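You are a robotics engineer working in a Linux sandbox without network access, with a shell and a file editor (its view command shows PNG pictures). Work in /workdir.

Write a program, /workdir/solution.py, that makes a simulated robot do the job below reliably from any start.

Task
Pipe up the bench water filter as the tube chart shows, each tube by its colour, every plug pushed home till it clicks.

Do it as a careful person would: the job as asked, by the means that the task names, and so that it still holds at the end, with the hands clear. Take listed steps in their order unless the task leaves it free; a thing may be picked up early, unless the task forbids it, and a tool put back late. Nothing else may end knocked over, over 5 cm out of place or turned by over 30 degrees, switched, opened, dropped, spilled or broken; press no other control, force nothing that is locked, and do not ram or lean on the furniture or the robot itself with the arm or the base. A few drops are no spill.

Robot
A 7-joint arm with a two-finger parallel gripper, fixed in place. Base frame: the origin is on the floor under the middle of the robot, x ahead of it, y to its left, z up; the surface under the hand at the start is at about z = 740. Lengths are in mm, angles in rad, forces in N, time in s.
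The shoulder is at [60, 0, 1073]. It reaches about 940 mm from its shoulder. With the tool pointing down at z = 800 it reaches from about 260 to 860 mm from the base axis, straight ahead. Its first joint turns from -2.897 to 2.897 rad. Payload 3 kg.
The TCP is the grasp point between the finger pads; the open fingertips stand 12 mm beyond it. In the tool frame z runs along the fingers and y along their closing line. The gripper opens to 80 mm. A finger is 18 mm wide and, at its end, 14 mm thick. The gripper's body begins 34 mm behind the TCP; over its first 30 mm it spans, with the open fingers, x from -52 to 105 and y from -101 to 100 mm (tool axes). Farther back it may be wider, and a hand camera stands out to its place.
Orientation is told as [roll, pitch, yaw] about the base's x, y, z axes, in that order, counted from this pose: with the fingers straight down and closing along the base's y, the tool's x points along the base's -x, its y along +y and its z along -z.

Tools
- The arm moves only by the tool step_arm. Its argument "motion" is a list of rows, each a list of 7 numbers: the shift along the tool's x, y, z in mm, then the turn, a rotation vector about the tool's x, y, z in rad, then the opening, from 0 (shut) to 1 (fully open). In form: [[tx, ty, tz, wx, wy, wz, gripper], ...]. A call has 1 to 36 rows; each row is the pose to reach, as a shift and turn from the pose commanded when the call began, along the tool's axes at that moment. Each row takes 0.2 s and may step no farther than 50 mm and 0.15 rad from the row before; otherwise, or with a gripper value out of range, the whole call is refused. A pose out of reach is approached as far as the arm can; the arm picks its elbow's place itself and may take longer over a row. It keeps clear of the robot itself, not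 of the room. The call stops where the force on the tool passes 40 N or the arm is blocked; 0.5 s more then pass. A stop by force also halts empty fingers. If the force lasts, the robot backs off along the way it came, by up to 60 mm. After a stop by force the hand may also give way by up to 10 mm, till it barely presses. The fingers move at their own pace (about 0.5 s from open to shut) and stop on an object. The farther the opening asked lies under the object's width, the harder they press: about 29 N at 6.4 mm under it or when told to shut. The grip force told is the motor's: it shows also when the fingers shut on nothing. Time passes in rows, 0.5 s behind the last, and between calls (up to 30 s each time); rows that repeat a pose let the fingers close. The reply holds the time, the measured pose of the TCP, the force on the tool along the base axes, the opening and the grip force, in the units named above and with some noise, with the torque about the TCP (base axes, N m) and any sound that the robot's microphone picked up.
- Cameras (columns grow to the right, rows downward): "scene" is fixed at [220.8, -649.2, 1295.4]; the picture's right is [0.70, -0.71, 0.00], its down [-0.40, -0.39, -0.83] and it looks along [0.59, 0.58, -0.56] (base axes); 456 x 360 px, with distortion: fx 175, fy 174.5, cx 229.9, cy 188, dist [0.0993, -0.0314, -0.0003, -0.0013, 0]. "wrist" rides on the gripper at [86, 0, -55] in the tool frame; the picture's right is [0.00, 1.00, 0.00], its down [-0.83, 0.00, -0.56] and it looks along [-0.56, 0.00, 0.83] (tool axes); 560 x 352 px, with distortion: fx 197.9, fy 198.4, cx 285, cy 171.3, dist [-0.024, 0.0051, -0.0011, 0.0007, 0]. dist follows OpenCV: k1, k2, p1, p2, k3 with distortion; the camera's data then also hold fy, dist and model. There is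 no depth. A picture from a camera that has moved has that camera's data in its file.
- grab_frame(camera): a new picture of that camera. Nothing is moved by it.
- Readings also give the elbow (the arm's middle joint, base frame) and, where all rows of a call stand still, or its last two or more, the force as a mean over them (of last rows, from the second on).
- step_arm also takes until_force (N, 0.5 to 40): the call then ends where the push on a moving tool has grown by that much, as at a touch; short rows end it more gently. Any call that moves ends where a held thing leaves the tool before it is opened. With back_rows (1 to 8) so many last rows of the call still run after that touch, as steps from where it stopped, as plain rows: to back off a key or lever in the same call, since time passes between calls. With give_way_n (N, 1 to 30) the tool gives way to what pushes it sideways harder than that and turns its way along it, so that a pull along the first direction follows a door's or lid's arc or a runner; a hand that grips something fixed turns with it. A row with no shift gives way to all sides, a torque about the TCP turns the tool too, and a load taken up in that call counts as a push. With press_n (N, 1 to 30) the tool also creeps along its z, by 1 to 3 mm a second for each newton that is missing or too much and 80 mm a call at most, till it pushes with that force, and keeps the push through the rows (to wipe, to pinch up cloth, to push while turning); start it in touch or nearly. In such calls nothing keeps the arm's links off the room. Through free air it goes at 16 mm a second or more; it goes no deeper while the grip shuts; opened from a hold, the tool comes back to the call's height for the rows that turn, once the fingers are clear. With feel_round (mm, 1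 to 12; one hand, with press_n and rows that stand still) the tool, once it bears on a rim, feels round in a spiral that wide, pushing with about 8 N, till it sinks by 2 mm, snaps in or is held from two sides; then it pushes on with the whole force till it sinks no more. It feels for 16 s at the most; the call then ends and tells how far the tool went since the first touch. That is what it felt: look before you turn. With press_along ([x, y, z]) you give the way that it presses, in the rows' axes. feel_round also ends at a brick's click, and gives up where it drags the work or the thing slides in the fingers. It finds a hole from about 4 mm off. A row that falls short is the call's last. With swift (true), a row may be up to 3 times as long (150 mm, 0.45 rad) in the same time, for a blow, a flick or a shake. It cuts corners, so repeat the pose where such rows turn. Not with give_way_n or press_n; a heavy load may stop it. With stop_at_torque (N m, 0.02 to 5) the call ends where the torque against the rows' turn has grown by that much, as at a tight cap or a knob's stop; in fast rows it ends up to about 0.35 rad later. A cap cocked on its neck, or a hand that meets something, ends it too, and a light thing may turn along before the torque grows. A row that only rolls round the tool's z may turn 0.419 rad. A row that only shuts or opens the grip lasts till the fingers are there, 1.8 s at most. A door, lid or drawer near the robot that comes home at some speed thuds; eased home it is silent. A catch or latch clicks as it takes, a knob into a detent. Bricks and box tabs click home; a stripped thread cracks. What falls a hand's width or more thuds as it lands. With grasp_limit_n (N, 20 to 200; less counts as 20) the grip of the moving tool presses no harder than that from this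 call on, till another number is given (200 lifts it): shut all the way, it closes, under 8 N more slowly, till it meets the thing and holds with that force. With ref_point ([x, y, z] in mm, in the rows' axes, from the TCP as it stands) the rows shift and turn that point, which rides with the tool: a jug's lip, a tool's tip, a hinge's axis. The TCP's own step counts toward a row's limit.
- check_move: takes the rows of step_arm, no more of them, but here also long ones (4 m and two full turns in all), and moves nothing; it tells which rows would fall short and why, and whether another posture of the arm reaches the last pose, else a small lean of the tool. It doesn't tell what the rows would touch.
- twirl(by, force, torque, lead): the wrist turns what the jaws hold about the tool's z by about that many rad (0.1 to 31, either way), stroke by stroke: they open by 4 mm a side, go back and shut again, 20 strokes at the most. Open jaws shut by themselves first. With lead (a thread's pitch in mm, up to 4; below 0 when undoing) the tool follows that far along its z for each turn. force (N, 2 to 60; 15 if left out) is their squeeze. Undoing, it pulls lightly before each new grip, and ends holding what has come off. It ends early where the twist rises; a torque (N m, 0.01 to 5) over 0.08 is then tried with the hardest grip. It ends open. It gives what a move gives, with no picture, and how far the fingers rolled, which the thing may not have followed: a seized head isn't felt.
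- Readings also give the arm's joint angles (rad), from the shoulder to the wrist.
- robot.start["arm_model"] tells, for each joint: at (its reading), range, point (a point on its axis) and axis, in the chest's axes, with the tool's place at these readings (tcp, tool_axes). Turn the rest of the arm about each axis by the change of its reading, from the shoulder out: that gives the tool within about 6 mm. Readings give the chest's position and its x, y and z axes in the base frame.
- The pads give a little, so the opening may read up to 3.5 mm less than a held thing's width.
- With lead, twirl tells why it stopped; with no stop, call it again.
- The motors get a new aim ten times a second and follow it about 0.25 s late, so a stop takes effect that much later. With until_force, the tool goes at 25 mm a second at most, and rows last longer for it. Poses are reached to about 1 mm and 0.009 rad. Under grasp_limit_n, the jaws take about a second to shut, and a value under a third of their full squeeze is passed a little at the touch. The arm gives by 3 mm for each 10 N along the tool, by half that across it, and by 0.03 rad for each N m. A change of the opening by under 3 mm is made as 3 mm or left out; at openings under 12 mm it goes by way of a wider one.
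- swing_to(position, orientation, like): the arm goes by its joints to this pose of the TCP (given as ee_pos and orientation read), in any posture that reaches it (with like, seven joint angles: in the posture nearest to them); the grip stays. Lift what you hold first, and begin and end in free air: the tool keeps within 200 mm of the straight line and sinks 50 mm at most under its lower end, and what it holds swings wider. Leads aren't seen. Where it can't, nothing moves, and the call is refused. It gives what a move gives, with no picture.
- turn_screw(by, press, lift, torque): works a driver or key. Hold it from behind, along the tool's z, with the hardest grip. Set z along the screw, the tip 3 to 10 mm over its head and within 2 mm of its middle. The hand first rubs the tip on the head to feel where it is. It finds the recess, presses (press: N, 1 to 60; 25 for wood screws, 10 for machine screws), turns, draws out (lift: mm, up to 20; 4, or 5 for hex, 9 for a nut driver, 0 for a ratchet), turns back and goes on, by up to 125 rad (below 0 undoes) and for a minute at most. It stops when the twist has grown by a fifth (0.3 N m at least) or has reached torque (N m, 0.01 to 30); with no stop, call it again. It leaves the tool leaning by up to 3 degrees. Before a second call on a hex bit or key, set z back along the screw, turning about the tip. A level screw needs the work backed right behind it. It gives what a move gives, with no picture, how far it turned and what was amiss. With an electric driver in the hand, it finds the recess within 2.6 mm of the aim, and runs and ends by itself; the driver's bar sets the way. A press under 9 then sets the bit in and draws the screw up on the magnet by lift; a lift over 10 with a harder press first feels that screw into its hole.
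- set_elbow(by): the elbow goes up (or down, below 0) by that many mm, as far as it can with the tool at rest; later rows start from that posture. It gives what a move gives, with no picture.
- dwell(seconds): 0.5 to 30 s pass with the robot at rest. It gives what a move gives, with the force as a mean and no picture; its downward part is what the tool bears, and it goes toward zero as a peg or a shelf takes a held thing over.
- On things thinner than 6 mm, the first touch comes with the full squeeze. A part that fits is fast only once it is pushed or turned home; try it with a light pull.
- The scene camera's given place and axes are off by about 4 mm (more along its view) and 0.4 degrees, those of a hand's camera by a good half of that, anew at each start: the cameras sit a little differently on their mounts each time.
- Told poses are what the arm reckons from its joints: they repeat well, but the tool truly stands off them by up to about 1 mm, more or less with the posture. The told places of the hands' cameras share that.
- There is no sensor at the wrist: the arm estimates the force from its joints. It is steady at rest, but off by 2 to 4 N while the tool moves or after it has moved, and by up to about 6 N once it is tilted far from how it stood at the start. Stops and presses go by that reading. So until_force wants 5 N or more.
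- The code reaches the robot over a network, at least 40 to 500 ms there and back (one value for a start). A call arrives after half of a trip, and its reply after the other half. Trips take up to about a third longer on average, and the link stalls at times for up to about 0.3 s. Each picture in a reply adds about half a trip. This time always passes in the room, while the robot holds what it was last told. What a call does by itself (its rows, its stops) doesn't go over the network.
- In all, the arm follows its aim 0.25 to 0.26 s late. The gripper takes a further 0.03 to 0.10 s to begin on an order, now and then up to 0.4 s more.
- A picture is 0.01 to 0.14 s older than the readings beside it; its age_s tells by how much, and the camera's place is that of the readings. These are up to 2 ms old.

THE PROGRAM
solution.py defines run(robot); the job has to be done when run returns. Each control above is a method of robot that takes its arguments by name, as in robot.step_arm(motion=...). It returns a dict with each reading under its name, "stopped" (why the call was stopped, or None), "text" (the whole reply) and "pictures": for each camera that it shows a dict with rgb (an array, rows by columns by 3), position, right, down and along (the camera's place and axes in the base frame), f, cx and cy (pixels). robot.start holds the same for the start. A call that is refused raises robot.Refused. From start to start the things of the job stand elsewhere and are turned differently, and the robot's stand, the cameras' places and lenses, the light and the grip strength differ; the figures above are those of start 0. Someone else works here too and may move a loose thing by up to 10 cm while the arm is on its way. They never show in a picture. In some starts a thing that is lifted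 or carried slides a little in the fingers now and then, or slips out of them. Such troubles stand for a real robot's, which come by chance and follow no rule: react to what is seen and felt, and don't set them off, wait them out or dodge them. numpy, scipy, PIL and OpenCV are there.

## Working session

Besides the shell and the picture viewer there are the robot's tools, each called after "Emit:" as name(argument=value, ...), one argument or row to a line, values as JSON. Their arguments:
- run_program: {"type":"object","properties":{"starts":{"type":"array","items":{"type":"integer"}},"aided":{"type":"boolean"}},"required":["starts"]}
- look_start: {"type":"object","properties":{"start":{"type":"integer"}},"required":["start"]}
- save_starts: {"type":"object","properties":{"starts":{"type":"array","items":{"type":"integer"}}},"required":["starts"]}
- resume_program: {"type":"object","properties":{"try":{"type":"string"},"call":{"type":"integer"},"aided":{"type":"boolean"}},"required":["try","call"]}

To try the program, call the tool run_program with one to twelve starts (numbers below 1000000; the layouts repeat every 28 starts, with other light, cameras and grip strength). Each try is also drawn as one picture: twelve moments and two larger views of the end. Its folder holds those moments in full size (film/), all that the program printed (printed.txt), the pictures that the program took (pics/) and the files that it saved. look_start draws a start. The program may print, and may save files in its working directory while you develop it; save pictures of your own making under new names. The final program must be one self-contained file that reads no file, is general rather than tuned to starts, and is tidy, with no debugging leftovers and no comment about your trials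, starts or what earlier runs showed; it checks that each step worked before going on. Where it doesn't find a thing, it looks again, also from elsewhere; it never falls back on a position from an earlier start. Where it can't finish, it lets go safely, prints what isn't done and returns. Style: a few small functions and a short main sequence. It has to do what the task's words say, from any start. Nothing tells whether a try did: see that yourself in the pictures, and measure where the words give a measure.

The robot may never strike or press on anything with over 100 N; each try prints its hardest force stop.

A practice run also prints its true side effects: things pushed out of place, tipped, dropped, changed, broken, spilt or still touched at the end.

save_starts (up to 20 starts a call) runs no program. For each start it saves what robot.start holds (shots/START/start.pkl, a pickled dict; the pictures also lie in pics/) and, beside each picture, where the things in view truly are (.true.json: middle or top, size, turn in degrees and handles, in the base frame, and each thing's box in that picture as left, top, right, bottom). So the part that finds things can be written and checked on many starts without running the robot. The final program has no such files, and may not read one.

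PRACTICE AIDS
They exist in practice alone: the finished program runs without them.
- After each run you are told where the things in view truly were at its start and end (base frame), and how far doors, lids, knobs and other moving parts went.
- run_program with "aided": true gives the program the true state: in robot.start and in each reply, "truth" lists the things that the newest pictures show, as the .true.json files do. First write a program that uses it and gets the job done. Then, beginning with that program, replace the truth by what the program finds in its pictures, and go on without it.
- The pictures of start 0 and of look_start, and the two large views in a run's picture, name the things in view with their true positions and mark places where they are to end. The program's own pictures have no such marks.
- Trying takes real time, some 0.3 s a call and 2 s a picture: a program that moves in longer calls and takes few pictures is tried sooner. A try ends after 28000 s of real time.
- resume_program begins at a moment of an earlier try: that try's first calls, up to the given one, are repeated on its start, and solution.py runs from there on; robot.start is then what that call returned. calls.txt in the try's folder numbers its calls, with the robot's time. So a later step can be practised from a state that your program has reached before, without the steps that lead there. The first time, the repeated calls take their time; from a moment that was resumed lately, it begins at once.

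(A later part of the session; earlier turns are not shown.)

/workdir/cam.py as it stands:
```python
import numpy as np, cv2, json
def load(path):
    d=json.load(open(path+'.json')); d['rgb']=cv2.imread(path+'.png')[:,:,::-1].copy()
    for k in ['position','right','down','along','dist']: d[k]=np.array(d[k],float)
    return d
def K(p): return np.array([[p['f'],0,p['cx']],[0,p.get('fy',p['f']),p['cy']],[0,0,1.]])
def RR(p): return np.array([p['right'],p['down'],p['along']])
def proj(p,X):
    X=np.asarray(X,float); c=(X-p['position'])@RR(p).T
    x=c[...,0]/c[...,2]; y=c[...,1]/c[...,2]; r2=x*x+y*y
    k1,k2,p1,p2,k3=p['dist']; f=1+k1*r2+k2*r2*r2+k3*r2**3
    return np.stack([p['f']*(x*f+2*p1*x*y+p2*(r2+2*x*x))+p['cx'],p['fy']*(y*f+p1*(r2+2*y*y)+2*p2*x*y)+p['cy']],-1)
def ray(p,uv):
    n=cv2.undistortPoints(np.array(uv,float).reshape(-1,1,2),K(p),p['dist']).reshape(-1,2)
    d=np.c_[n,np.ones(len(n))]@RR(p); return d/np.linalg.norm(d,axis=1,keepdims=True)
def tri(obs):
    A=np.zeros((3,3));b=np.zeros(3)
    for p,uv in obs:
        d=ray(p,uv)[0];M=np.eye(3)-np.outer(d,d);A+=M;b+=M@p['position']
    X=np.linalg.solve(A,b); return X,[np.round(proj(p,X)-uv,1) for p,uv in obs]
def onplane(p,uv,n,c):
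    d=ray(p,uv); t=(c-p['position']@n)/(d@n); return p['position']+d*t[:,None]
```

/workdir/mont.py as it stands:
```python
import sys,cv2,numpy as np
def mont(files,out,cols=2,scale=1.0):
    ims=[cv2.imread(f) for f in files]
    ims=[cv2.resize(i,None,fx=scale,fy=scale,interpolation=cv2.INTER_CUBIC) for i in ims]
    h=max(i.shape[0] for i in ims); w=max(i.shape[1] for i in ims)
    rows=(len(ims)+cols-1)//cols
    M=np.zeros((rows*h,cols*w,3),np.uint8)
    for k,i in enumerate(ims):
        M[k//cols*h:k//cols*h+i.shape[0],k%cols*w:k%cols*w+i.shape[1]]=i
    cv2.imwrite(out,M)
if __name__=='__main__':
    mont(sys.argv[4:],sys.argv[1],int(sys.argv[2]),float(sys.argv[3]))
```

```bash
cd /workdir; cut -c1-260 runs/005_start0/printed.txt | head -50; ls runs/005_start0/pics/*wrist.png | wc -l;  python3 mont.py tmp/b.png 3 1.0 $(ls runs/005_start0/pics/*wrist.png | tail -n +2)
```

```text
[{'name': 'red tube', 'centre': [405.0, 173.0, 746.0], 'corners': [[376.0, 127.0, 748.0], [486.0, 138.0, 750.0], [464.0, 239.0, 748.0], [367.0, 215.0, 743.0]], 'top_z': 751.0}, {'name': 'red tube plug', 'centre': [486.0, 243.0, 748.0], 'size': [16.0, 16.0, 46.
 1.9 [512.8, 18.8, 807.3] [0.0, -0.258, -0.335] F [0.2, -0.6, 0.8] T [0.09, -0.03, -0.02] w 33.5 0.1 None {}
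 2.8 [514.2, 18.9, 769.2] [-0.002, -0.267, -0.326] F [0.0, 0.5, -0.3] T [-0.14, -0.03, -0.07] w 33.5 0.0 None {}
touch 5.4 [513.4, 19.8, 754.0] [-0.002, -0.262, -0.33] F [1.0, -1.6, 1.4] T [0.15, 0.09, 0.01] w 33.5 0.0 stopped in row 10: the force on the tool changed by as much as was asked; the commanded pose now lies on the row's line, as far along as the tool got {'st
up 6.1 [513.6, 19.9, 754.9] [-0.002, -0.262, -0.33] F [1.1, -1.2, 0.6] T [0.13, 0.02, -0.06] w 33.5 0.1 None {}
close 7.8 [513.5, 20.0, 754.8] [-0.002, -0.262, -0.33] F [1.1, -1.3, 0.5] T [0.12, 0.02, -0.04] w 15.2 28.9 None {'mean force': [1.16, -1.24, 0.52]}
[{'name': 'green tube plug', 'centre': [523.0, 16.0, 748.0], 'size': [16.0, 16.0, 46.0], 'yaw': -109.0, 'tilt': 90, 'foot_top_z': [740.0, 756.0]}, {'name': 'green tube plug', 'centre': [487.0, -89.0, 748.0], 'size': [16.0, 16.0, 46.0], 'yaw': -109.0, 'tilt': 9
lift 9.0 [513.5, 19.3, 800.2] [-0.002, -0.262, -0.33] F [0.7, -0.7, -0.7] T [0.07, 0.05, -0.16] w 15.2 29.2 None {}
[{'name': 'green tube plug', 'centre': [523.0, 15.0, 793.0], 'size': [16.0, 16.0, 46.0], 'yaw': -109.0, 'tilt': 90, 'foot_top_z': [785.0, 801.0]}, {'name': 'green tube plug', 'centre': [486.0, -92.0, 749.0], 'size': [16.0, 16.0, 46.0], 'yaw': -111.0, 'tilt': 9
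 10.4 [579.9, 34.9, 786.6] [0.012, -0.264, -0.009] F [0.1, -0.5, 0.2] T [0.12, 0.05, -0.17] w 15.2 29.6 None {}
 11.2 [579.9, 35.8, 786.2] [-0.007, -0.258, 0.005] F [0.9, -0.1, 0.2] T [0.02, 0.17, -0.06] w 15.2 28.8 None {}
[{'name': 'green tube plug', 'centre': [590.0, 34.0, 779.0], 'size': [16.0, 16.0, 46.0], 'yaw': -90.0, 'tilt': 90, 'foot_top_z': [771.0, 788.0]}, {'name': 'green tube plug', 'centre': [502.0, -117.0, 749.0], 'size': [16.0, 16.0, 46.0], 'yaw': -130.0, 'tilt': 9
near 13.0 [590.8, 34.9, 786.8] [0.0, -0.266, 0.004] F [0.3, -1.2, -0.2] T [0.17, 0.08, -0.1] w 15.2 29.2 None {}
[{'name': 'green tube plug', 'centre': [600.0, 34.0, 780.0], 'size': [16.0, 16.0, 46.0], 'yaw': -90.0, 'tilt': 90, 'foot_top_z': [772.0, 788.0]}, {'name': 'green tube plug', 'centre': [509.0, -122.0, 749.0], 'size': [16.0, 16.0, 46.0], 'yaw': -132.0, 'tilt': 9
push 14.2 [592.1, 35.0, 786.7] [0.005, -0.26, -0.007] F [0.2, -0.3, -0.4] T [0.06, 0.07, -0.07] w 15.2 28.9 None {'mean force': [0.29, -0.48, -0.28]}
push 15.4 [594.4, 35.0, 786.8] [-0.007, -0.26, 0.005] F [1.2, -0.1, 0.0] T [-0.03, 0.12, -0.12] w 15.2 29.3 None {'mean force': [1.2, 0.01, -0.06]}
push 16.5 [595.6, 35.0, 786.8] [0.0, -0.267, 0.002] F [1.6, 0.9, -0.1] T [-0.05, 0.16, -0.13] w 15.2 28.8 None {'mean force': [1.57, 0.88, -0.17]}
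[{'name': 'green tube plug', 'centre': [605.0, 34.0, 780.0], 'size': [16.0, 16.0, 46.0], 'yaw': -90.0, 'tilt': 90, 'foot_top_z': [772.0, 788.0]}, {'name': 'green tube plug', 'centre': [511.0, -124.0, 749.0], 'size': [16.0, 16.0, 46.0], 'yaw': -134.0, 'tilt': 9
push 18.0 [597.7, 35.3, 786.6] [0.006, -0.26, -0.009] F [0.5, 0.1, 0.5] T [-0.04, 0.11, -0.01] w 15.2 28.7 None {'mean force': [0.53, -0.11, 0.75]}
push 19.4 [599.5, 34.2, 787.1] [0.0, -0.255, 0.001] F [-2.2, -0.7, 1.0] T [-0.05, -0.12, -0.07] w 15.2 28.4 None {'mean force': [-2.26, -0.43, 1.12]}
push 20.5 [600.5, 34.6, 786.8] [-0.002, -0.265, -0.002] F [-4.7, -1.4, 2.0] T [-0.17, -0.05, -0.1] w 15.2 29.2 None {'mean force': [-4.49, -1.41, 1.96]}
[{'name': 'green tube plug', 'centre': [610.0, 33.0, 780.0], 'size': [16.0, 16.0, 46.0], 'yaw': -90.0, 'tilt': 90, 'foot_top_z': [772.0, 788.0]}, {'name': 'green tube plug', 'centre': [513.0, -126.0, 749.0], 'size': [16.0, 16.0, 46.0], 'yaw': -135.0, 'tilt': 9
push 21.8 [603.2, 34.5, 786.7] [-0.003, -0.263, 0.003] F [-3.0, -2.9, 1.2] T [-0.2, -0.06, -0.17] w 15.2 29.0 None {'mean force': [-3.3, -2.61, 1.02]}
push 22.9 [604.6, 34.3, 786.8] [-0.003, -0.263, 0.003] F [-4.5, -2.2, 1.1] T [-0.26, -0.08, -0.18] w 15.2 29.2 None {'mean force': [-4.28, -2.25, 1.03]}
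push 24.1 [605.6, 34.2, 787.0] [0.007, -0.258, -0.003] F [-7.0, -2.0, 1.0] T [-0.24, -0.15, -0.21] w 15.2 28.6 None {'mean force': [-7.21, -2.08, 1.52]}
[{'name': 'green tube plug', 'centre': [615.0, 33.0, 780.0], 'size': [16.0, 16.0, 46.0], 'yaw': -90.0, 'tilt': 90, 'foot_top_z': [772.0, 788.0]}, {'name': 'green tube plug', 'centre': [515.0, -128.0, 749.0], 'size': [16.0, 16.0, 46.0], 'yaw': -136.0, 'tilt': 9
push 25.3 [606.2, 34.6, 787.0] [0.0, -0.26, -0.003] F [-10.9, -1.0, 3.0] T [-0.27, -0.08, -0.24] w 15.2 29.5 None {'mean force': [-10.99, -0.71, 2.93]}
push 26.4 [607.0, 34.5, 786.8] [-0.003, -0.265, 0.002] F [-14.4, -2.8, 3.1] T [-0.21, -0.03, -0.28] w 15.2 28.9 None {'mean force': [-14.19, -2.55, 3.13]}
push 27.6 [609.5, 34.4, 786.9] [-0.005, -0.26, 0.002] F [-12.8, -0.9, 3.0] T [-0.25, 0.01, -0.23] w 15.2 29.0 None {'mean force': [-12.72, -1.07, 2.97]}
[{'name': 'green tube plug', 'centre': [619.0, 33.0, 780.0], 'size': [16.0, 16.0, 46.0], 'yaw': -90.0, 'tilt': 90, 'foot_top_z': [772.0, 788.0]}, {'name': 'green tube plug', 'centre': [517.0, -129.0, 749.0], 'size': [16.0, 16.0, 46.0], 'yaw': -137.0, 'tilt': 9
push 28.8 [611.4, 34.4, 787.0] [0.002, -0.258, -0.002] F [-14.9, -2.9, 4.5] T [-0.2, 0.08, -0.16] w 15.2 28.8 None {'mean force': [-14.26, -2.49, 4.03], 'heard': 'snap'}
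push 30.0 [611.4, 34.4, 787.0] [0.002, -0.258, -0.002] F [-19.0, -3.0, 5.1] T [-0.2, 0.05, -0.14] w 15.2 29.1 None {'mean force': [-19.14, -3.02, 5.35]}
t: 30.0
ee_pos: [611.4, 34.4, 787.0]
orientation: [0.002, -0.258, -0.002]
ft_force: [-19.0, -3.0, 5.1]
mean force: [-19.14, -3.02, 5.35]
torque: [-0.2, 0.05, -0.14]
width: 15.2
grip_force: 29.1
joint angles: [-0.155, 0.524, 0.124, 2.302, -0.634, 0.077, 0.571]
elbow: [287.9, -25.0, 1305.9]
joints allow a turn about the tool's z of: [2.967, -4.712]
chest position: [-0.4, -0.1, 1073.1]
chest axes: [[1.0, 0.0, 0.0005], [0.0, 1.0, 0.0001], [-0.0005, -0.0001, 1.0]]
[{'name': 'green tube plug', 'centre': [621.0, 33.0, 780.0], 'size': [16.0, 16.0, 46.0], 'yaw': -90.0, 'tilt': 90, 'foot_top_z': [772.0, 788.0]}, {'name': 'green tube plug', 'centre': [518.0, -129.0, 749.0], 'size': [16.0, 16.0, 46.0], 'yaw': -138.0, 'tilt': 9
open 31.8 [611.5, 34.4, 787.1] [0.002, -0.258, 0.0] F [0.5, 0.2, 1.0] T [-0.17, 0.03, -0.16] w 33.2 0.1 None {'mean force': [0.39, -0.01, 0.96]}
 33.4 [606.8, 35.1, 847.1] [0.002, -0.271, 0.0] F [0.8, -0.1, 0.2] T [0.06, -0.1, -0.4] w 33.2 0.0 None {}
[{'name': 'green tube plug', 'centre': [621.0, 33.0, 780.0], 'size': [16.0, 16.0, 46.0], 'yaw': -90.0, 'tilt': 90, 'foot_top_z': [772.0, 788.0]}, {'name': 'green tube plug', 'centre': [518.0, -129.0, 749.0], 'size': [16.0, 16.0, 46.0], 'yaw': -138.0, 'tilt': 9
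 34.8 [540.1, -0.5, 879.1] [0.004, -0.201, -0.001] F [0.7, -0.5, 0.8] T [0.0, 0.04, -0.09] w 79.8 0.0 None {}
15
```

View /workdir/tmp/b.png

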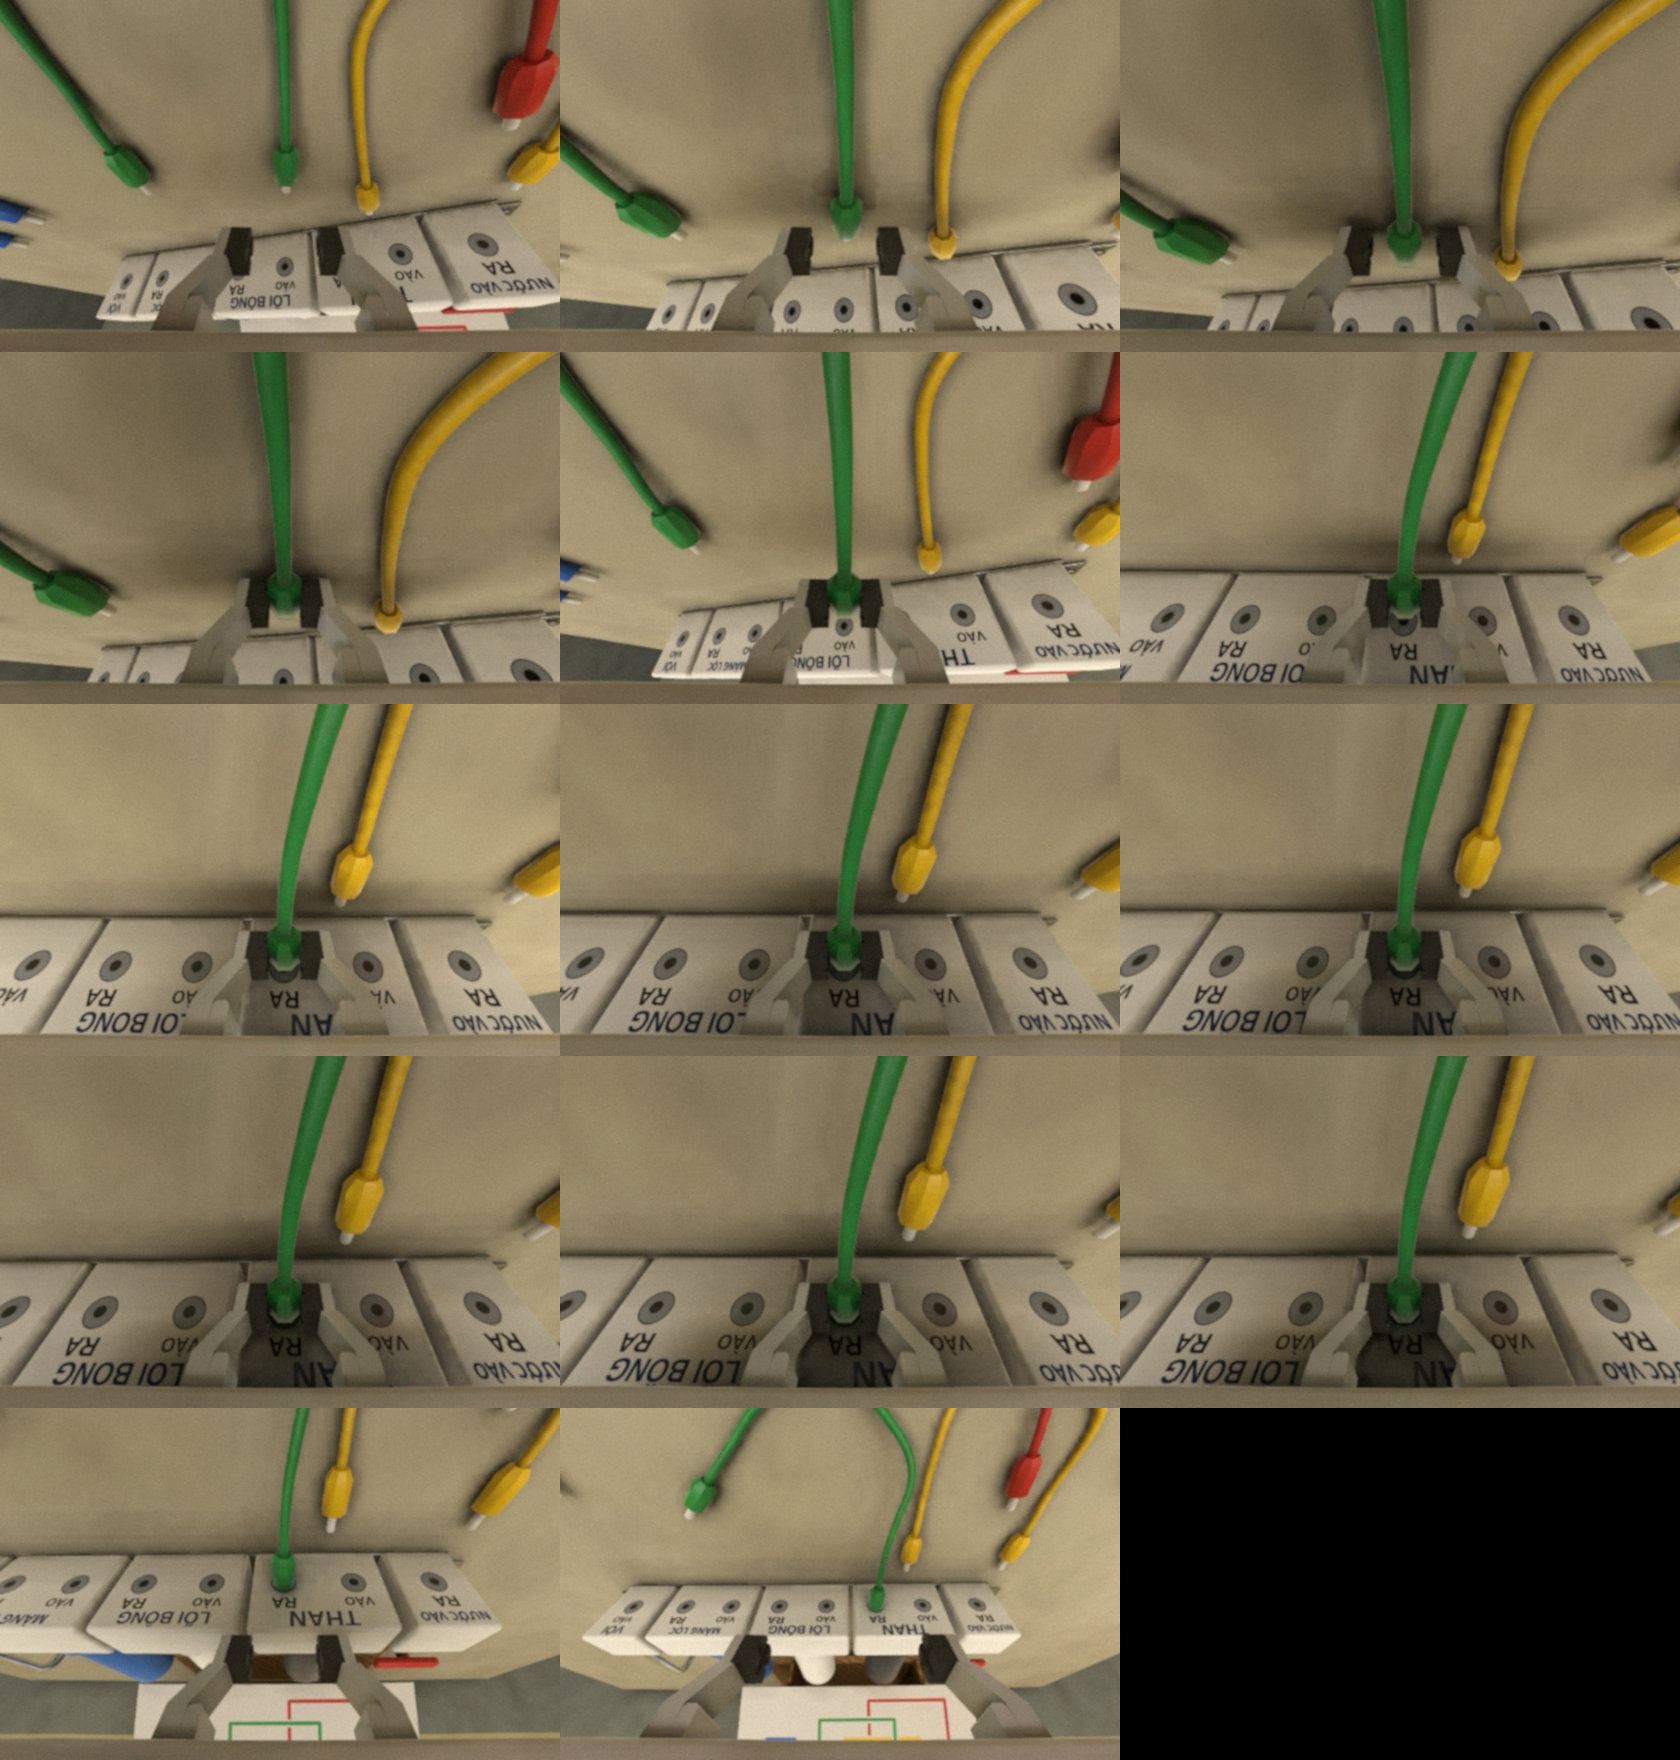

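```bash
cd /workdir; cat > base.py <<'E'
import numpy as np, cv2, pickle
from scipy.spatial.transform import Rotation as Rot
R0=np.diag([-1.,1.,-1.])
def tool_R(rpy): return Rot.from_euler('xyz',rpy).as_matrix()@R0
def hand(yaw,tilt): return tool_R([0,-tilt,yaw])
class Arm:
    def __init__(s,robot):
        s.r=robot; s.take(robot.start); s.g=1.0 if robot.start['width']>70 else 0.0
        s.log=[]; s.cp=s.p.copy(); s.cR=s.R.copy()
    def take(s,o):
        s.last=o; s.p=np.array(o['ee_pos'],float); s.R=tool_R(o['orientation'])
    def go(s,p=None,R=None,g=None,step=40,turn=0.13,hold=0,tag='',**kw):
        p=s.cp if p is None else np.array(p,float); R=s.cR if R is None else R
        g=s.g if g is None else g
        d=s.cR.T@(p-s.cp); w=Rot.from_matrix(s.cR.T@R).as_rotvec()
        n=int(max(1,np.ceil(np.linalg.norm(d)/step),np.ceil(np.linalg.norm(w)/turn)))
        rows=[list(d*k/n)+list(w*k/n)+[g] for k in range(1,n+1)]
        rows+= [rows[-1]]*hold
        o=s.r.step_arm(motion=[[float(x) for x in r] for r in rows],**kw)
        s.take(o); s.g=g
        if o['stopped'] and 'row\'s line' in o['stopped']:
            u=(p-s.cp)/np.linalg.norm(p-s.cp); t=(s.p-s.cp)@u
            s.cR=s.cR@Rot.from_rotvec(w*t/np.linalg.norm(d)).as_matrix(); s.cp=s.cp+u*t
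        elif o['stopped'] or 'press_n' in kw: s.cp=s.p.copy(); s.cR=s.R.copy()
        else: s.cp=p; s.cR=R
        s.log.append(o)
        std=['stopped', 'text', 't', 'ee_pos', 'orientation', 'ft_force', 'torque', 'width', 'grip_force', 'joint angles', 'elbow', "joints allow a turn about the tool's z of", 'chest position', 'chest axes','truth','pictures','stops so far']
        if tag: print(tag,o['t'],np.round(p,1),o['ee_pos'],o['orientation'],'F',o['ft_force'],'T',o['torque'],'w',o['width'],o['grip_force'],(o['stopped'] or '')[:30],{k:v for k,v in o.items() if k not in std and 'stopped' not in k})
        return o
    def pic(s,c='wrist'):
        o=s.r.grab_frame(camera=c); s.log.append(o); s.truth=o.get('truth'); return o['pictures'][c]
def plugs(a,col):
    return [(x['centre'],x['yaw'],x['tilt']) for x in a.truth if x['name']==col+' tube plug']
E
cat base.py > solution.py; cat >> solution.py <<'E'
def run(robot):
    a=Arm(robot)
    T=np.radians(15); yaw=np.radians(-19)
    R=hand(yaw,T); d=np.array([np.cos(yaw),np.sin(yaw),0])
    c=np.array([523,16,748.])-10*d
    a.go(c+[0,0,60],R,g=0.42)
    a.go(c+[0,0,15],R,step=20)
    a.go(c+[0,0,7],R,until_force=6,step=2,tag='down')
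    a.go(g=0,hold=3,tag='close'); zg=a.p[2]-748
    a.go(a.cp+[0,0,45],R,step=15,tag='lift')
    R=hand(0,T)
    P=np.array([590,33.8,780+zg])
    a.go(P,R,step=20,tag='pre'); a.pic(); print(plugs(a,'green'))
    for dy,dz in [(0,0),(1,0),(-1,0),(2,0),(-2,0),(3,0),(-3,0),(4,0),(-4,0),(0,1),(0,-1),(0,2),(0,-2),(0,3),(0,-3),(0,4),(0,-4)]:
        a.go(P+[0,dy,dz],R,step=10)
        a.go(P+[13,dy,dz],R,step=1.5,until_force=7,tag=f'try {dy} {dz}')
        a.go(P+[0,dy,dz],R,step=5)
    a.go(P+[0,3,2],R,step=10);a.pic(); print(plugs(a,'green'))
    a.go(P+[13,3,2],R,step=1.5,until_force=6,tag='touch')
    o=a.go(hold=2,press_n=25,feel_round=5,press_along=[float(x) for x in a.cR.T@[1,0,0]],tag='feel'); print(o['text'])
    a.pic(); print(plugs(a,'green'))
    o=a.go(a.cp-[6,0,0],step=1,until_force=8,tag='pull'); a.pic(); print(plugs(a,'green'))
    a.go(g=0.42,tag='open')
    a.go(a.p+[-10,0,60],step=15); a.pic();print(plugs(a,'green'))
    # hand clearance against the heads' top edge
    for tilt in (0,10,15,20):
      for x in (615,600,590,580):
        R=hand(0,np.radians(tilt))
        a.go([x,-140,800],R,g=0.42,step=20)
        a.go([x,-140,757],R,until_force=6,step=3,tag=f'clear {tilt} {x}')
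        a.go([x,-140,800],R,step=20)
    pickle.dump(a.log,open('log.pkl','wb'))
E
```

```text
(no output)
```

Emit:
run_program(
  starts=[0],
  aided=true,
)

```text
start 0: the program ran to its end; ended at 169 s after 116 calls; force stops 0; side effects: none; picture: runs/006_start0/film.png
truly, at the start (base frame, mm): red tube middle [405.0, 173.0, 746.0]; red tube plug middle [486.0, 243.0, 748.0], turned -80.0 degrees; red tube plug middle [508.0, 144.0, 749.0], turned -75.0 degrees; yellow tube middle [485.0, 123.0, 744.0]; yellow tube plug middle [579.0, 179.0, 748.0], turned -89.0 degrees; yellow tube plug middle [580.0, 69.0, 748.0], turned -89.0 degrees; green tube middle [415.0, -6.0, 744.0]; green tube plug middle [523.0, 16.0, 748.0], turned -109.0 degrees; green tube plug middle [487.0, -89.0, 748.0], turned -109.0 degrees; blue tube middle [419.0, -336.0, 744.0]; blue tube plug middle [491.0, -253.0, 748.0], turned -71.0 degrees; blue tube plug middle [526.0, -358.0, 748.0], turned -71.0 degrees
truly, at the end (base frame, mm): red tube middle [405.0, 173.0, 746.0]; yellow tube middle [485.0, 123.0, 744.0]; yellow tube plug middle [580.0, 69.0, 748.0], turned -89.0 degrees; green tube middle [497.0, -12.0, 757.0]; green tube plug middle [621.0, 33.0, 780.0], turned -90.0 degrees; green tube plug middle [533.0, -131.0, 749.0], turned -132.0 degrees; blue tube middle [419.0, -336.0, 744.0]; blue tube plug middle [491.0, -253.0, 748.0], turned -71.0 degrees; blue tube plug middle [526.0, -358.0, 748.0], turned -71.0 degrees; tube chart middle [931.0, 17.0, 903.0], turned -90.0 degrees
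] F [1.4, -1.1, 1.0] T [0.09, 0.14, -0.06] w 33.2 0.1 stopped in row 8: the force on {}
clear 0 600 95.6 [ 600. -140.  757.] [600.6, -139.3, 775.0] [0.0, -0.005, 0.0] F [1.6, 0.0, 1.7] T [-0.04, 0.17, -0.01] w 33.2 0.0 stopped in row 11: the force o {}
clear 0 590 100.0 [ 590. -140.  757.] [589.7, -139.7, 774.8] [0.0, -0.004, 0.0] F [1.6, -0.3, 2.1] T [-0.05, 0.11, 0.03] w 33.2 0.1 stopped in row 11: the force o {}
clear 0 580 104.4 [ 580. -140.  757.] [579.7, -140.5, 774.7] [0.0, -0.004, 0.0] F [2.0, -0.8, 1.4] T [0.06, 0.21, -0.12] w 33.2 0.0 stopped in row 11: the force o {}
clear 10 615 109.4 [ 615. -140.  757.] [615.2, -140.4, 770.5] [0.002, -0.176, -0.001] F [0.1, 0.7, 1.0] T [-0.24, 0.05, -0.16] w 33.2 0.1 stopped in row 13: the force o {}
clear 10 600 114.5 [ 600. -140.  757.] [599.5, -140.1, 768.9] [0.0, -0.18, 0.0] F [0.7, -1.1, 0.9] T [0.04, 0.02, 0.07] w 33.2 0.1 stopped in row 13: the force o {}
clear 10 590 119.4 [ 590. -140.  757.] [589.5, -140.3, 767.0] [0.0, -0.181, 0.0] F [0.1, -1.3, 0.5] T [0.07, 0.06, 0.03] w 33.2 0.0 stopped in row 13: the force o {}
clear 10 580 124.7 [ 580. -140.  757.] [580.0, -139.9, 756.8] [0.0, -0.178, 0.0] F [-0.6, -1.0, 1.4] T [0.09, 0.07, -0.11] w 33.2 0.0  {}
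clear 15 615 130.0 [ 615. -140.  757.] [615.6, -139.8, 768.9] [0.002, -0.262, 0.0] F [1.1, 0.1, 2.0] T [-0.21, 0.19, -0.2] w 33.2 0.0 stopped in row 14: the force o {}
clear 15 600 135.0 [ 600. -140.  757.] [599.8, -139.8, 765.8] [0.002, -0.262, 0.0] F [0.8, -0.6, 0.8] T [0.05, 0.19, -0.01] w 33.2 0.1 stopped in row 14: the force o {}
clear 15 590 140.4 [ 590. -140.  757.] [590.0, -139.9, 762.1] [0.002, -0.267, 0.002] F [-1.5, -0.2, -0.6] T [-0.04, -0.12, -0.08] w 33.2 0.0 stopped in row 15: the force o {}
clear 15 580 145.7 [ 580. -140.  757.] [580.1, -139.7, 757.7] [0.002, -0.263, 0.002] F [0.3, -0.8, 0.6] T [0.02, -0.11, 0.06] w 33.2 0.0  {}
clear 20 615 151.2 [ 615. -140.  757.] [614.5, -139.9, 767.0] [0.0, -0.349, 0.002] F [0.2, -1.2, 0.9] T [0.08, -0.02, -0.15] w 33.2 0.0 stopped in row 14: the force o {}
clear 20 600 156.7 [ 600. -140.  757.] [600.2, -140.1, 761.7] [0.0, -0.353, 0.002] F [0.2, 0.6, -0.2] T [-0.14, -0.08, -0.16] w 33.2 0.0 stopped in row 15: the force o {}
clear 20 590 161.9 [ 590. -140.  757.] [589.8, -139.7, 756.3] [0.002, -0.347, 0.002] F [-0.7, -1.1, 1.7] T [0.19, 0.0, 0.09] w 33.2 0.0  {}
clear 20 580 167.4 [ 580. -140.  757.] [580.4, -139.6, 756.7] [0.0, -0.347, 0.002] F [0.0, -0.8, 0.5] T [0.12, -0.03, -0.08] w 33.2 0.1  {}
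```

```bash
cd /workdir; cut -c1-260 runs/006_start0/printed.txt
```

```text
down 4.3 [513.5  19.3 755. ] [513.6, 19.2, 754.7] [-0.001, -0.26, -0.33] F [1.0, 0.0, 0.7] T [-0.01, 0.04, -0.1] w 33.5 0.1  {}
close 5.8 [513.5  19.3 755. ] [513.6, 19.2, 754.6] [-0.001, -0.26, -0.33] F [0.8, -0.1, 1.0] T [-0.01, 0.02, -0.08] w 15.2 29.6  {'mean force': [0.81, -0.14, 0.96]}
lift 7.0 [513.5  19.3 800. ] [512.5, 19.0, 800.2] [-0.001, -0.26, -0.33] F [1.1, 1.7, -0.6] T [-0.17, 0.04, -0.3] w 15.2 28.8  {}
pre 8.3 [590.   33.8 786.6] [590.5, 33.6, 787.1] [0.002, -0.264, 0.0] F [-0.6, 0.0, -0.6] T [0.09, -0.1, -0.18] w 15.2 29.3  {}
[([600.0, 32.0, 780.0], -90.0, 90), ([497.0, -115.0, 749.0], -135.0, 90)]
try 0 0 11.5 [603.   33.8 786.6] [601.0, 34.4, 786.5] [0.0, -0.262, 0.002] F [-4.4, 0.9, 1.8] T [-0.02, 0.17, -0.08] w 15.2 28.6  {}
try 1 0 15.8 [603.   34.8 786.6] [601.1, 34.5, 786.6] [0.0, -0.262, -0.002] F [-3.7, -1.4, 2.0] T [-0.08, 0.04, -0.22] w 15.2 28.9  {}
try -1 0 20.0 [603.   32.8 786.6] [601.3, 34.2, 786.4] [0.002, -0.262, 0.003] F [-3.9, 1.9, 1.4] T [-0.05, -0.13, -0.11] w 15.2 28.6  {}
try 2 0 24.3 [603.   35.8 786.6] [601.0, 34.6, 786.5] [0.0, -0.262, -0.003] F [-5.1, -2.1, 1.5] T [-0.08, -0.14, -0.31] w 15.2 29.5  {}
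try -2 0 28.3 [603.   31.8 786.6] [596.2, 32.0, 785.8] [0.0, -0.264, -0.002] F [-0.2, -0.8, 0.1] T [0.11, 0.13, -0.1] w 15.2 29.2 stopped in row 8: the force on {}
try 3 0 32.5 [603.   36.8 786.6] [600.8, 34.4, 786.4] [0.0, -0.264, -0.003] F [1.1, -3.7, 0.7] T [0.1, 0.05, -0.06] w 15.2 29.2 stopped in row 9: the force on {}
try -3 0 36.5 [603.   30.8 786.6] [595.9, 30.2, 785.8] [0.0, -0.264, -0.002] F [-0.4, 0.0, 0.6] T [-0.13, 0.03, -0.13] w 15.2 29.0 stopped in row 7: the force on {}
try 4 0 40.2 [603.   37.8 786.6] [596.5, 36.8, 786.1] [0.0, -0.26, -0.003] F [-0.9, -1.2, 0.5] T [0.03, -0.07, -0.23] w 15.2 29.1 stopped in row 8: the force on {}
try -4 0 43.8 [603.   29.8 786.6] [596.0, 29.4, 786.0] [0.0, -0.26, -0.003] F [-0.9, -0.5, 1.6] T [-0.08, -0.04, -0.13] w 15.2 28.8 stopped in row 7: the force on {}
try 0 1 48.1 [603.   33.8 787.6] [601.3, 34.5, 786.7] [0.0, -0.256, -0.002] F [-0.5, 0.7, -0.9] T [-0.08, 0.08, -0.01] w 15.2 28.8 stopped in row 9: the force on {}
try 0 -1 52.4 [603.   33.8 785.6] [601.1, 34.4, 786.4] [0.0, -0.258, 0.0] F [-5.4, 2.7, 1.5] T [-0.22, -0.07, 0.02] w 15.2 29.2  {}
try 0 2 56.5 [603.   33.8 788.6] [597.3, 33.9, 788.1] [0.0, -0.257, 0.0] F [-1.9, -1.9, -1.0] T [0.14, 0.05, -0.14] w 15.2 28.8 stopped in row 8: the force on {}
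try 0 -2 60.4 [603.   33.8 784.6] [597.2, 33.9, 784.9] [0.0, -0.26, 0.0] F [0.9, -0.6, 0.8] T [-0.11, 0.15, -0.23] w 15.2 28.4 stopped in row 8: the force on {}
try 0 3 64.1 [603.   33.8 789.6] [596.3, 33.2, 789.7] [0.0, -0.255, -0.002] F [-2.0, -1.8, -0.6] T [-0.02, 0.02, -0.09] w 15.2 28.5 stopped in row 7: the force on {}
try 0 -3 68.0 [603.   33.8 783.6] [596.3, 33.4, 783.8] [0.0, -0.256, -0.002] F [0.6, -0.2, 0.3] T [-0.13, 0.1, -0.12] w 15.2 28.8 stopped in row 8: the force on {}
try 0 4 71.6 [603.   33.8 790.6] [595.9, 33.7, 791.0] [0.0, -0.256, -0.002] F [0.8, 0.7, -0.1] T [-0.15, 0.15, -0.08] w 15.2 29.1 stopped in row 7: the force on {}
try 0 -4 75.3 [603.   33.8 782.6] [596.3, 33.8, 783.3] [0.0, -0.256, 0.0] F [0.7, -0.6, 0.9] T [-0.06, 0.16, -0.07] w 15.2 29.3 stopped in row 7: the force on {}
[([600.0, 35.0, 783.0], -90.0, 91), ([530.0, -130.0, 749.0], -128.0, 90)]
touch 79.0 [603.   36.8 788.6] [596.1, 36.4, 789.0] [0.0, -0.256, 0.0] F [0.5, -2.1, 0.7] T [0.11, 0.23, -0.06] w 15.2 29.0 stopped in row 7: the force on {}
feel 82.7 [596.1  36.8 788.6] [612.2, 34.3, 786.7] [-0.005, -0.232, 0.002] F [-1.4, -0.2, -1.5] T [-0.26, -0.06, -0.18] w 15.2 29.5 stopped in row 3: it sank and  {'mean force': [-7.67, -1.83, -0.73], 'the tool went since the first touch': [15.5, -1.4, -1.5], 
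t: 82.7
ee_pos: [612.2, 34.3, 786.7]
orientation: [-0.005, -0.232, 0.002]
ft_force: [-1.4, -0.2, -1.5]
mean force: [-7.67, -1.83, -0.73]
torque: [-0.26, -0.06, -0.18]
width: 15.2
grip_force: 29.5
joint angles: [-0.14, 0.518, 0.126, 2.3, -0.539, 0.112, 0.49]
elbow: [286.9, -21.0, 1306.9]
joints allow a turn about the tool's z of: [2.793, -4.538]
the tool went since the first touch: [15.5, -1.4, -1.5]
chest position: [0.2, 0.0, 1073.1]
chest axes: [[1.0, 0.0, -0.0001], [0.0, 1.0, 0.0], [0.0001, 0.0, 1.0]]
heard: snap
stopped in row 3: it sank and bears again, or is held from two sides; the commanded pose is now the measured one
[([621.0, 33.0, 780.0], -90.0, 89), ([533.0, -131.0, 749.0], -132.0, 90)]
pull 84.3 [606.2  34.3 786.7] [612.2, 34.3, 786.7] [-0.005, -0.232, 0.002] F [-0.8, 0.2, -0.3] T [-0.26, -0.12, -0.15] w 15.2 28.8 stopped in row 5: the force on {}
[([621.0, 33.0, 780.0], -90.0, 89), ([533.0, -131.0, 749.0], -132.0, 90)]
open 85.1 [612.2  34.3 786.7] [612.3, 34.3, 786.8] [-0.005, -0.232, 0.002] F [-0.4, 0.4, 0.1] T [-0.29, -0.09, -0.16] w 33.2 0.1  {'mean force': [-0.5, 0.3, -0.08]}
[([621.0, 33.0, 780.0], -90.0, 89), ([533.0, -131.0, 749.0], -132.0, 90)]
clear 0 615 91.3 [ 615. -140.  757.] [615.2, -140.3, 786.0] [0.0, -0.005, 0.0] F [1.4, -1.1, 1.0] T [0.09, 0.14, -0.06] w 33.2 0.1 stopped in row 8: the force on {}
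clear 0 600 95.6 [ 600. -140.  757.] [600.6, -139.3, 775.0] [0.0, -0.005, 0.0] F [1.6, 0.0, 1.7] T [-0.04, 0.17, -0.01] w 33.2 0.0 stopped in row 11: the force o {}
clear 0 590 100.0 [ 590. -140.  757.] [589.7, -139.7, 774.8] [0.0, -0.004, 0.0] F [1.6, -0.3, 2.1] T [-0.05, 0.11, 0.03] w 33.2 0.1 stopped in row 11: the force o {}
clear 0 580 104.4 [ 580. -140.  757.] [579.7, -140.5, 774.7] [0.0, -0.004, 0.0] F [2.0, -0.8, 1.4] T [0.06, 0.21, -0.12] w 33.2 0.0 stopped in row 11: the force o {}
clear 10 615 109.4 [ 615. -140.  757.] [615.2, -140.4, 770.5] [0.002, -0.176, -0.001] F [0.1, 0.7, 1.0] T [-0.24, 0.05, -0.16] w 33.2 0.1 stopped in row 13: the force o {}
clear 10 600 114.5 [ 600. -140.  757.] [599.5, -140.1, 768.9] [0.0, -0.18, 0.0] F [0.7, -1.1, 0.9] T [0.04, 0.02, 0.07] w 33.2 0.1 stopped in row 13: the force o {}
clear 10 590 119.4 [ 590. -140.  757.] [589.5, -140.3, 767.0] [0.0, -0.181, 0.0] F [0.1, -1.3, 0.5] T [0.07, 0.06, 0.03] w 33.2 0.0 stopped in row 13: the force o {}
clear 10 580 124.7 [ 580. -140.  757.] [580.0, -139.9, 756.8] [0.0, -0.178, 0.0] F [-0.6, -1.0, 1.4] T [0.09, 0.07, -0.11] w 33.2 0.0  {}
clear 15 615 130.0 [ 615. -140.  757.] [615.6, -139.8, 768.9] [0.002, -0.262, 0.0] F [1.1, 0.1, 2.0] T [-0.21, 0.19, -0.2] w 33.2 0.0 stopped in row 14: the force o {}
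clear 15 600 135.0 [ 600. -140.  757.] [599.8, -139.8, 765.8] [0.002, -0.262, 0.0] F [0.8, -0.6, 0.8] T [0.05, 0.19, -0.01] w 33.2 0.1 stopped in row 14: the force o {}
clear 15 590 140.4 [ 590. -140.  757.] [590.0, -139.9, 762.1] [0.002, -0.267, 0.002] F [-1.5, -0.2, -0.6] T [-0.04, -0.12, -0.08] w 33.2 0.0 stopped in row 15: the force o {}
clear 15 580 145.7 [ 580. -140.  757.] [580.1, -139.7, 757.7] [0.002, -0.263, 0.002] F [0.3, -0.8, 0.6] T [0.02, -0.11, 0.06] w 33.2 0.0  {}
clear 20 615 151.2 [ 615. -140.  757.] [614.5, -139.9, 767.0] [0.0, -0.349, 0.002] F [0.2, -1.2, 0.9] T [0.08, -0.02, -0.15] w 33.2 0.0 stopped in row 14: the force o {}
clear 20 600 156.7 [ 600. -140.  757.] [600.2, -140.1, 761.7] [0.0, -0.353, 0.002] F [0.2, 0.6, -0.2] T [-0.14, -0.08, -0.16] w 33.2 0.0 stopped in row 15: the force o {}
clear 20 590 161.9 [ 590. -140.  757.] [589.8, -139.7, 756.3] [0.002, -0.347, 0.002] F [-0.7, -1.1, 1.7] T [0.19, 0.0, 0.09] w 33.2 0.0  {}
clear 20 580 167.4 [ 580. -140.  757.] [580.4, -139.6, 756.7] [0.0, -0.347, 0.002] F [0.0, -0.8, 0.5] T [0.12, -0.03, -0.08] w 33.2 0.1  {}
```

```bash
cd /workdir; cat >> cam.py <<'E'
def ortho(p,x0,x1,y0,y1,z,res=1.0):
    xs=np.arange(x1,x0,-res); ys=np.arange(y1,y0,-res)
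    X=np.stack(np.broadcast_arrays(xs[:,None],ys[None,:],z),-1)
    uv=proj(p,X).astype(np.float32)
    c=(X-p['position'])@RR(p).T
    uv[c[...,2]<0.45*np.hypot(c[...,0],c[...,1])]=-9
    return cv2.remap(p['rgb'],uv[...,0],uv[...,1],cv2.INTER_CUBIC)
E
python3 - <<'E'
from cam import *
P=[load(f'runs/004_start0/pics/{i:03d}_wrist') for i in [0,2,4,6,8,11,13,15,18,20,22,25]]
ims=[]
for k,z in ((0,785),(7,785),(0,820),(4,820)):
    o=ortho(P[k],560,960,-320,260,z,0.7)
    for x in range(600,960,50): cv2.line(o,(0,int((960-x)/.7)),(12,int((960-x)/.7)),(255,0,255)); cv2.putText(o,str(x),(14,int((960-x)/.7)+4),0,.4,(255,0,255))
    for y in range(-300,260,50): cv2.line(o,(int((260-y)/.7),0),(int((260-y)/.7),12),(255,0,255)); cv2.putText(o,str(y),(int((260-y)/.7)-12,24),0,.4,(255,0,255))
    ims.append(o)
cv2.imwrite('tmp/a.png',np.vstack([np.hstack(ims[:2]),np.hstack(ims[2:])])[:,:,::-1])
E
```

```text
(no output)
```

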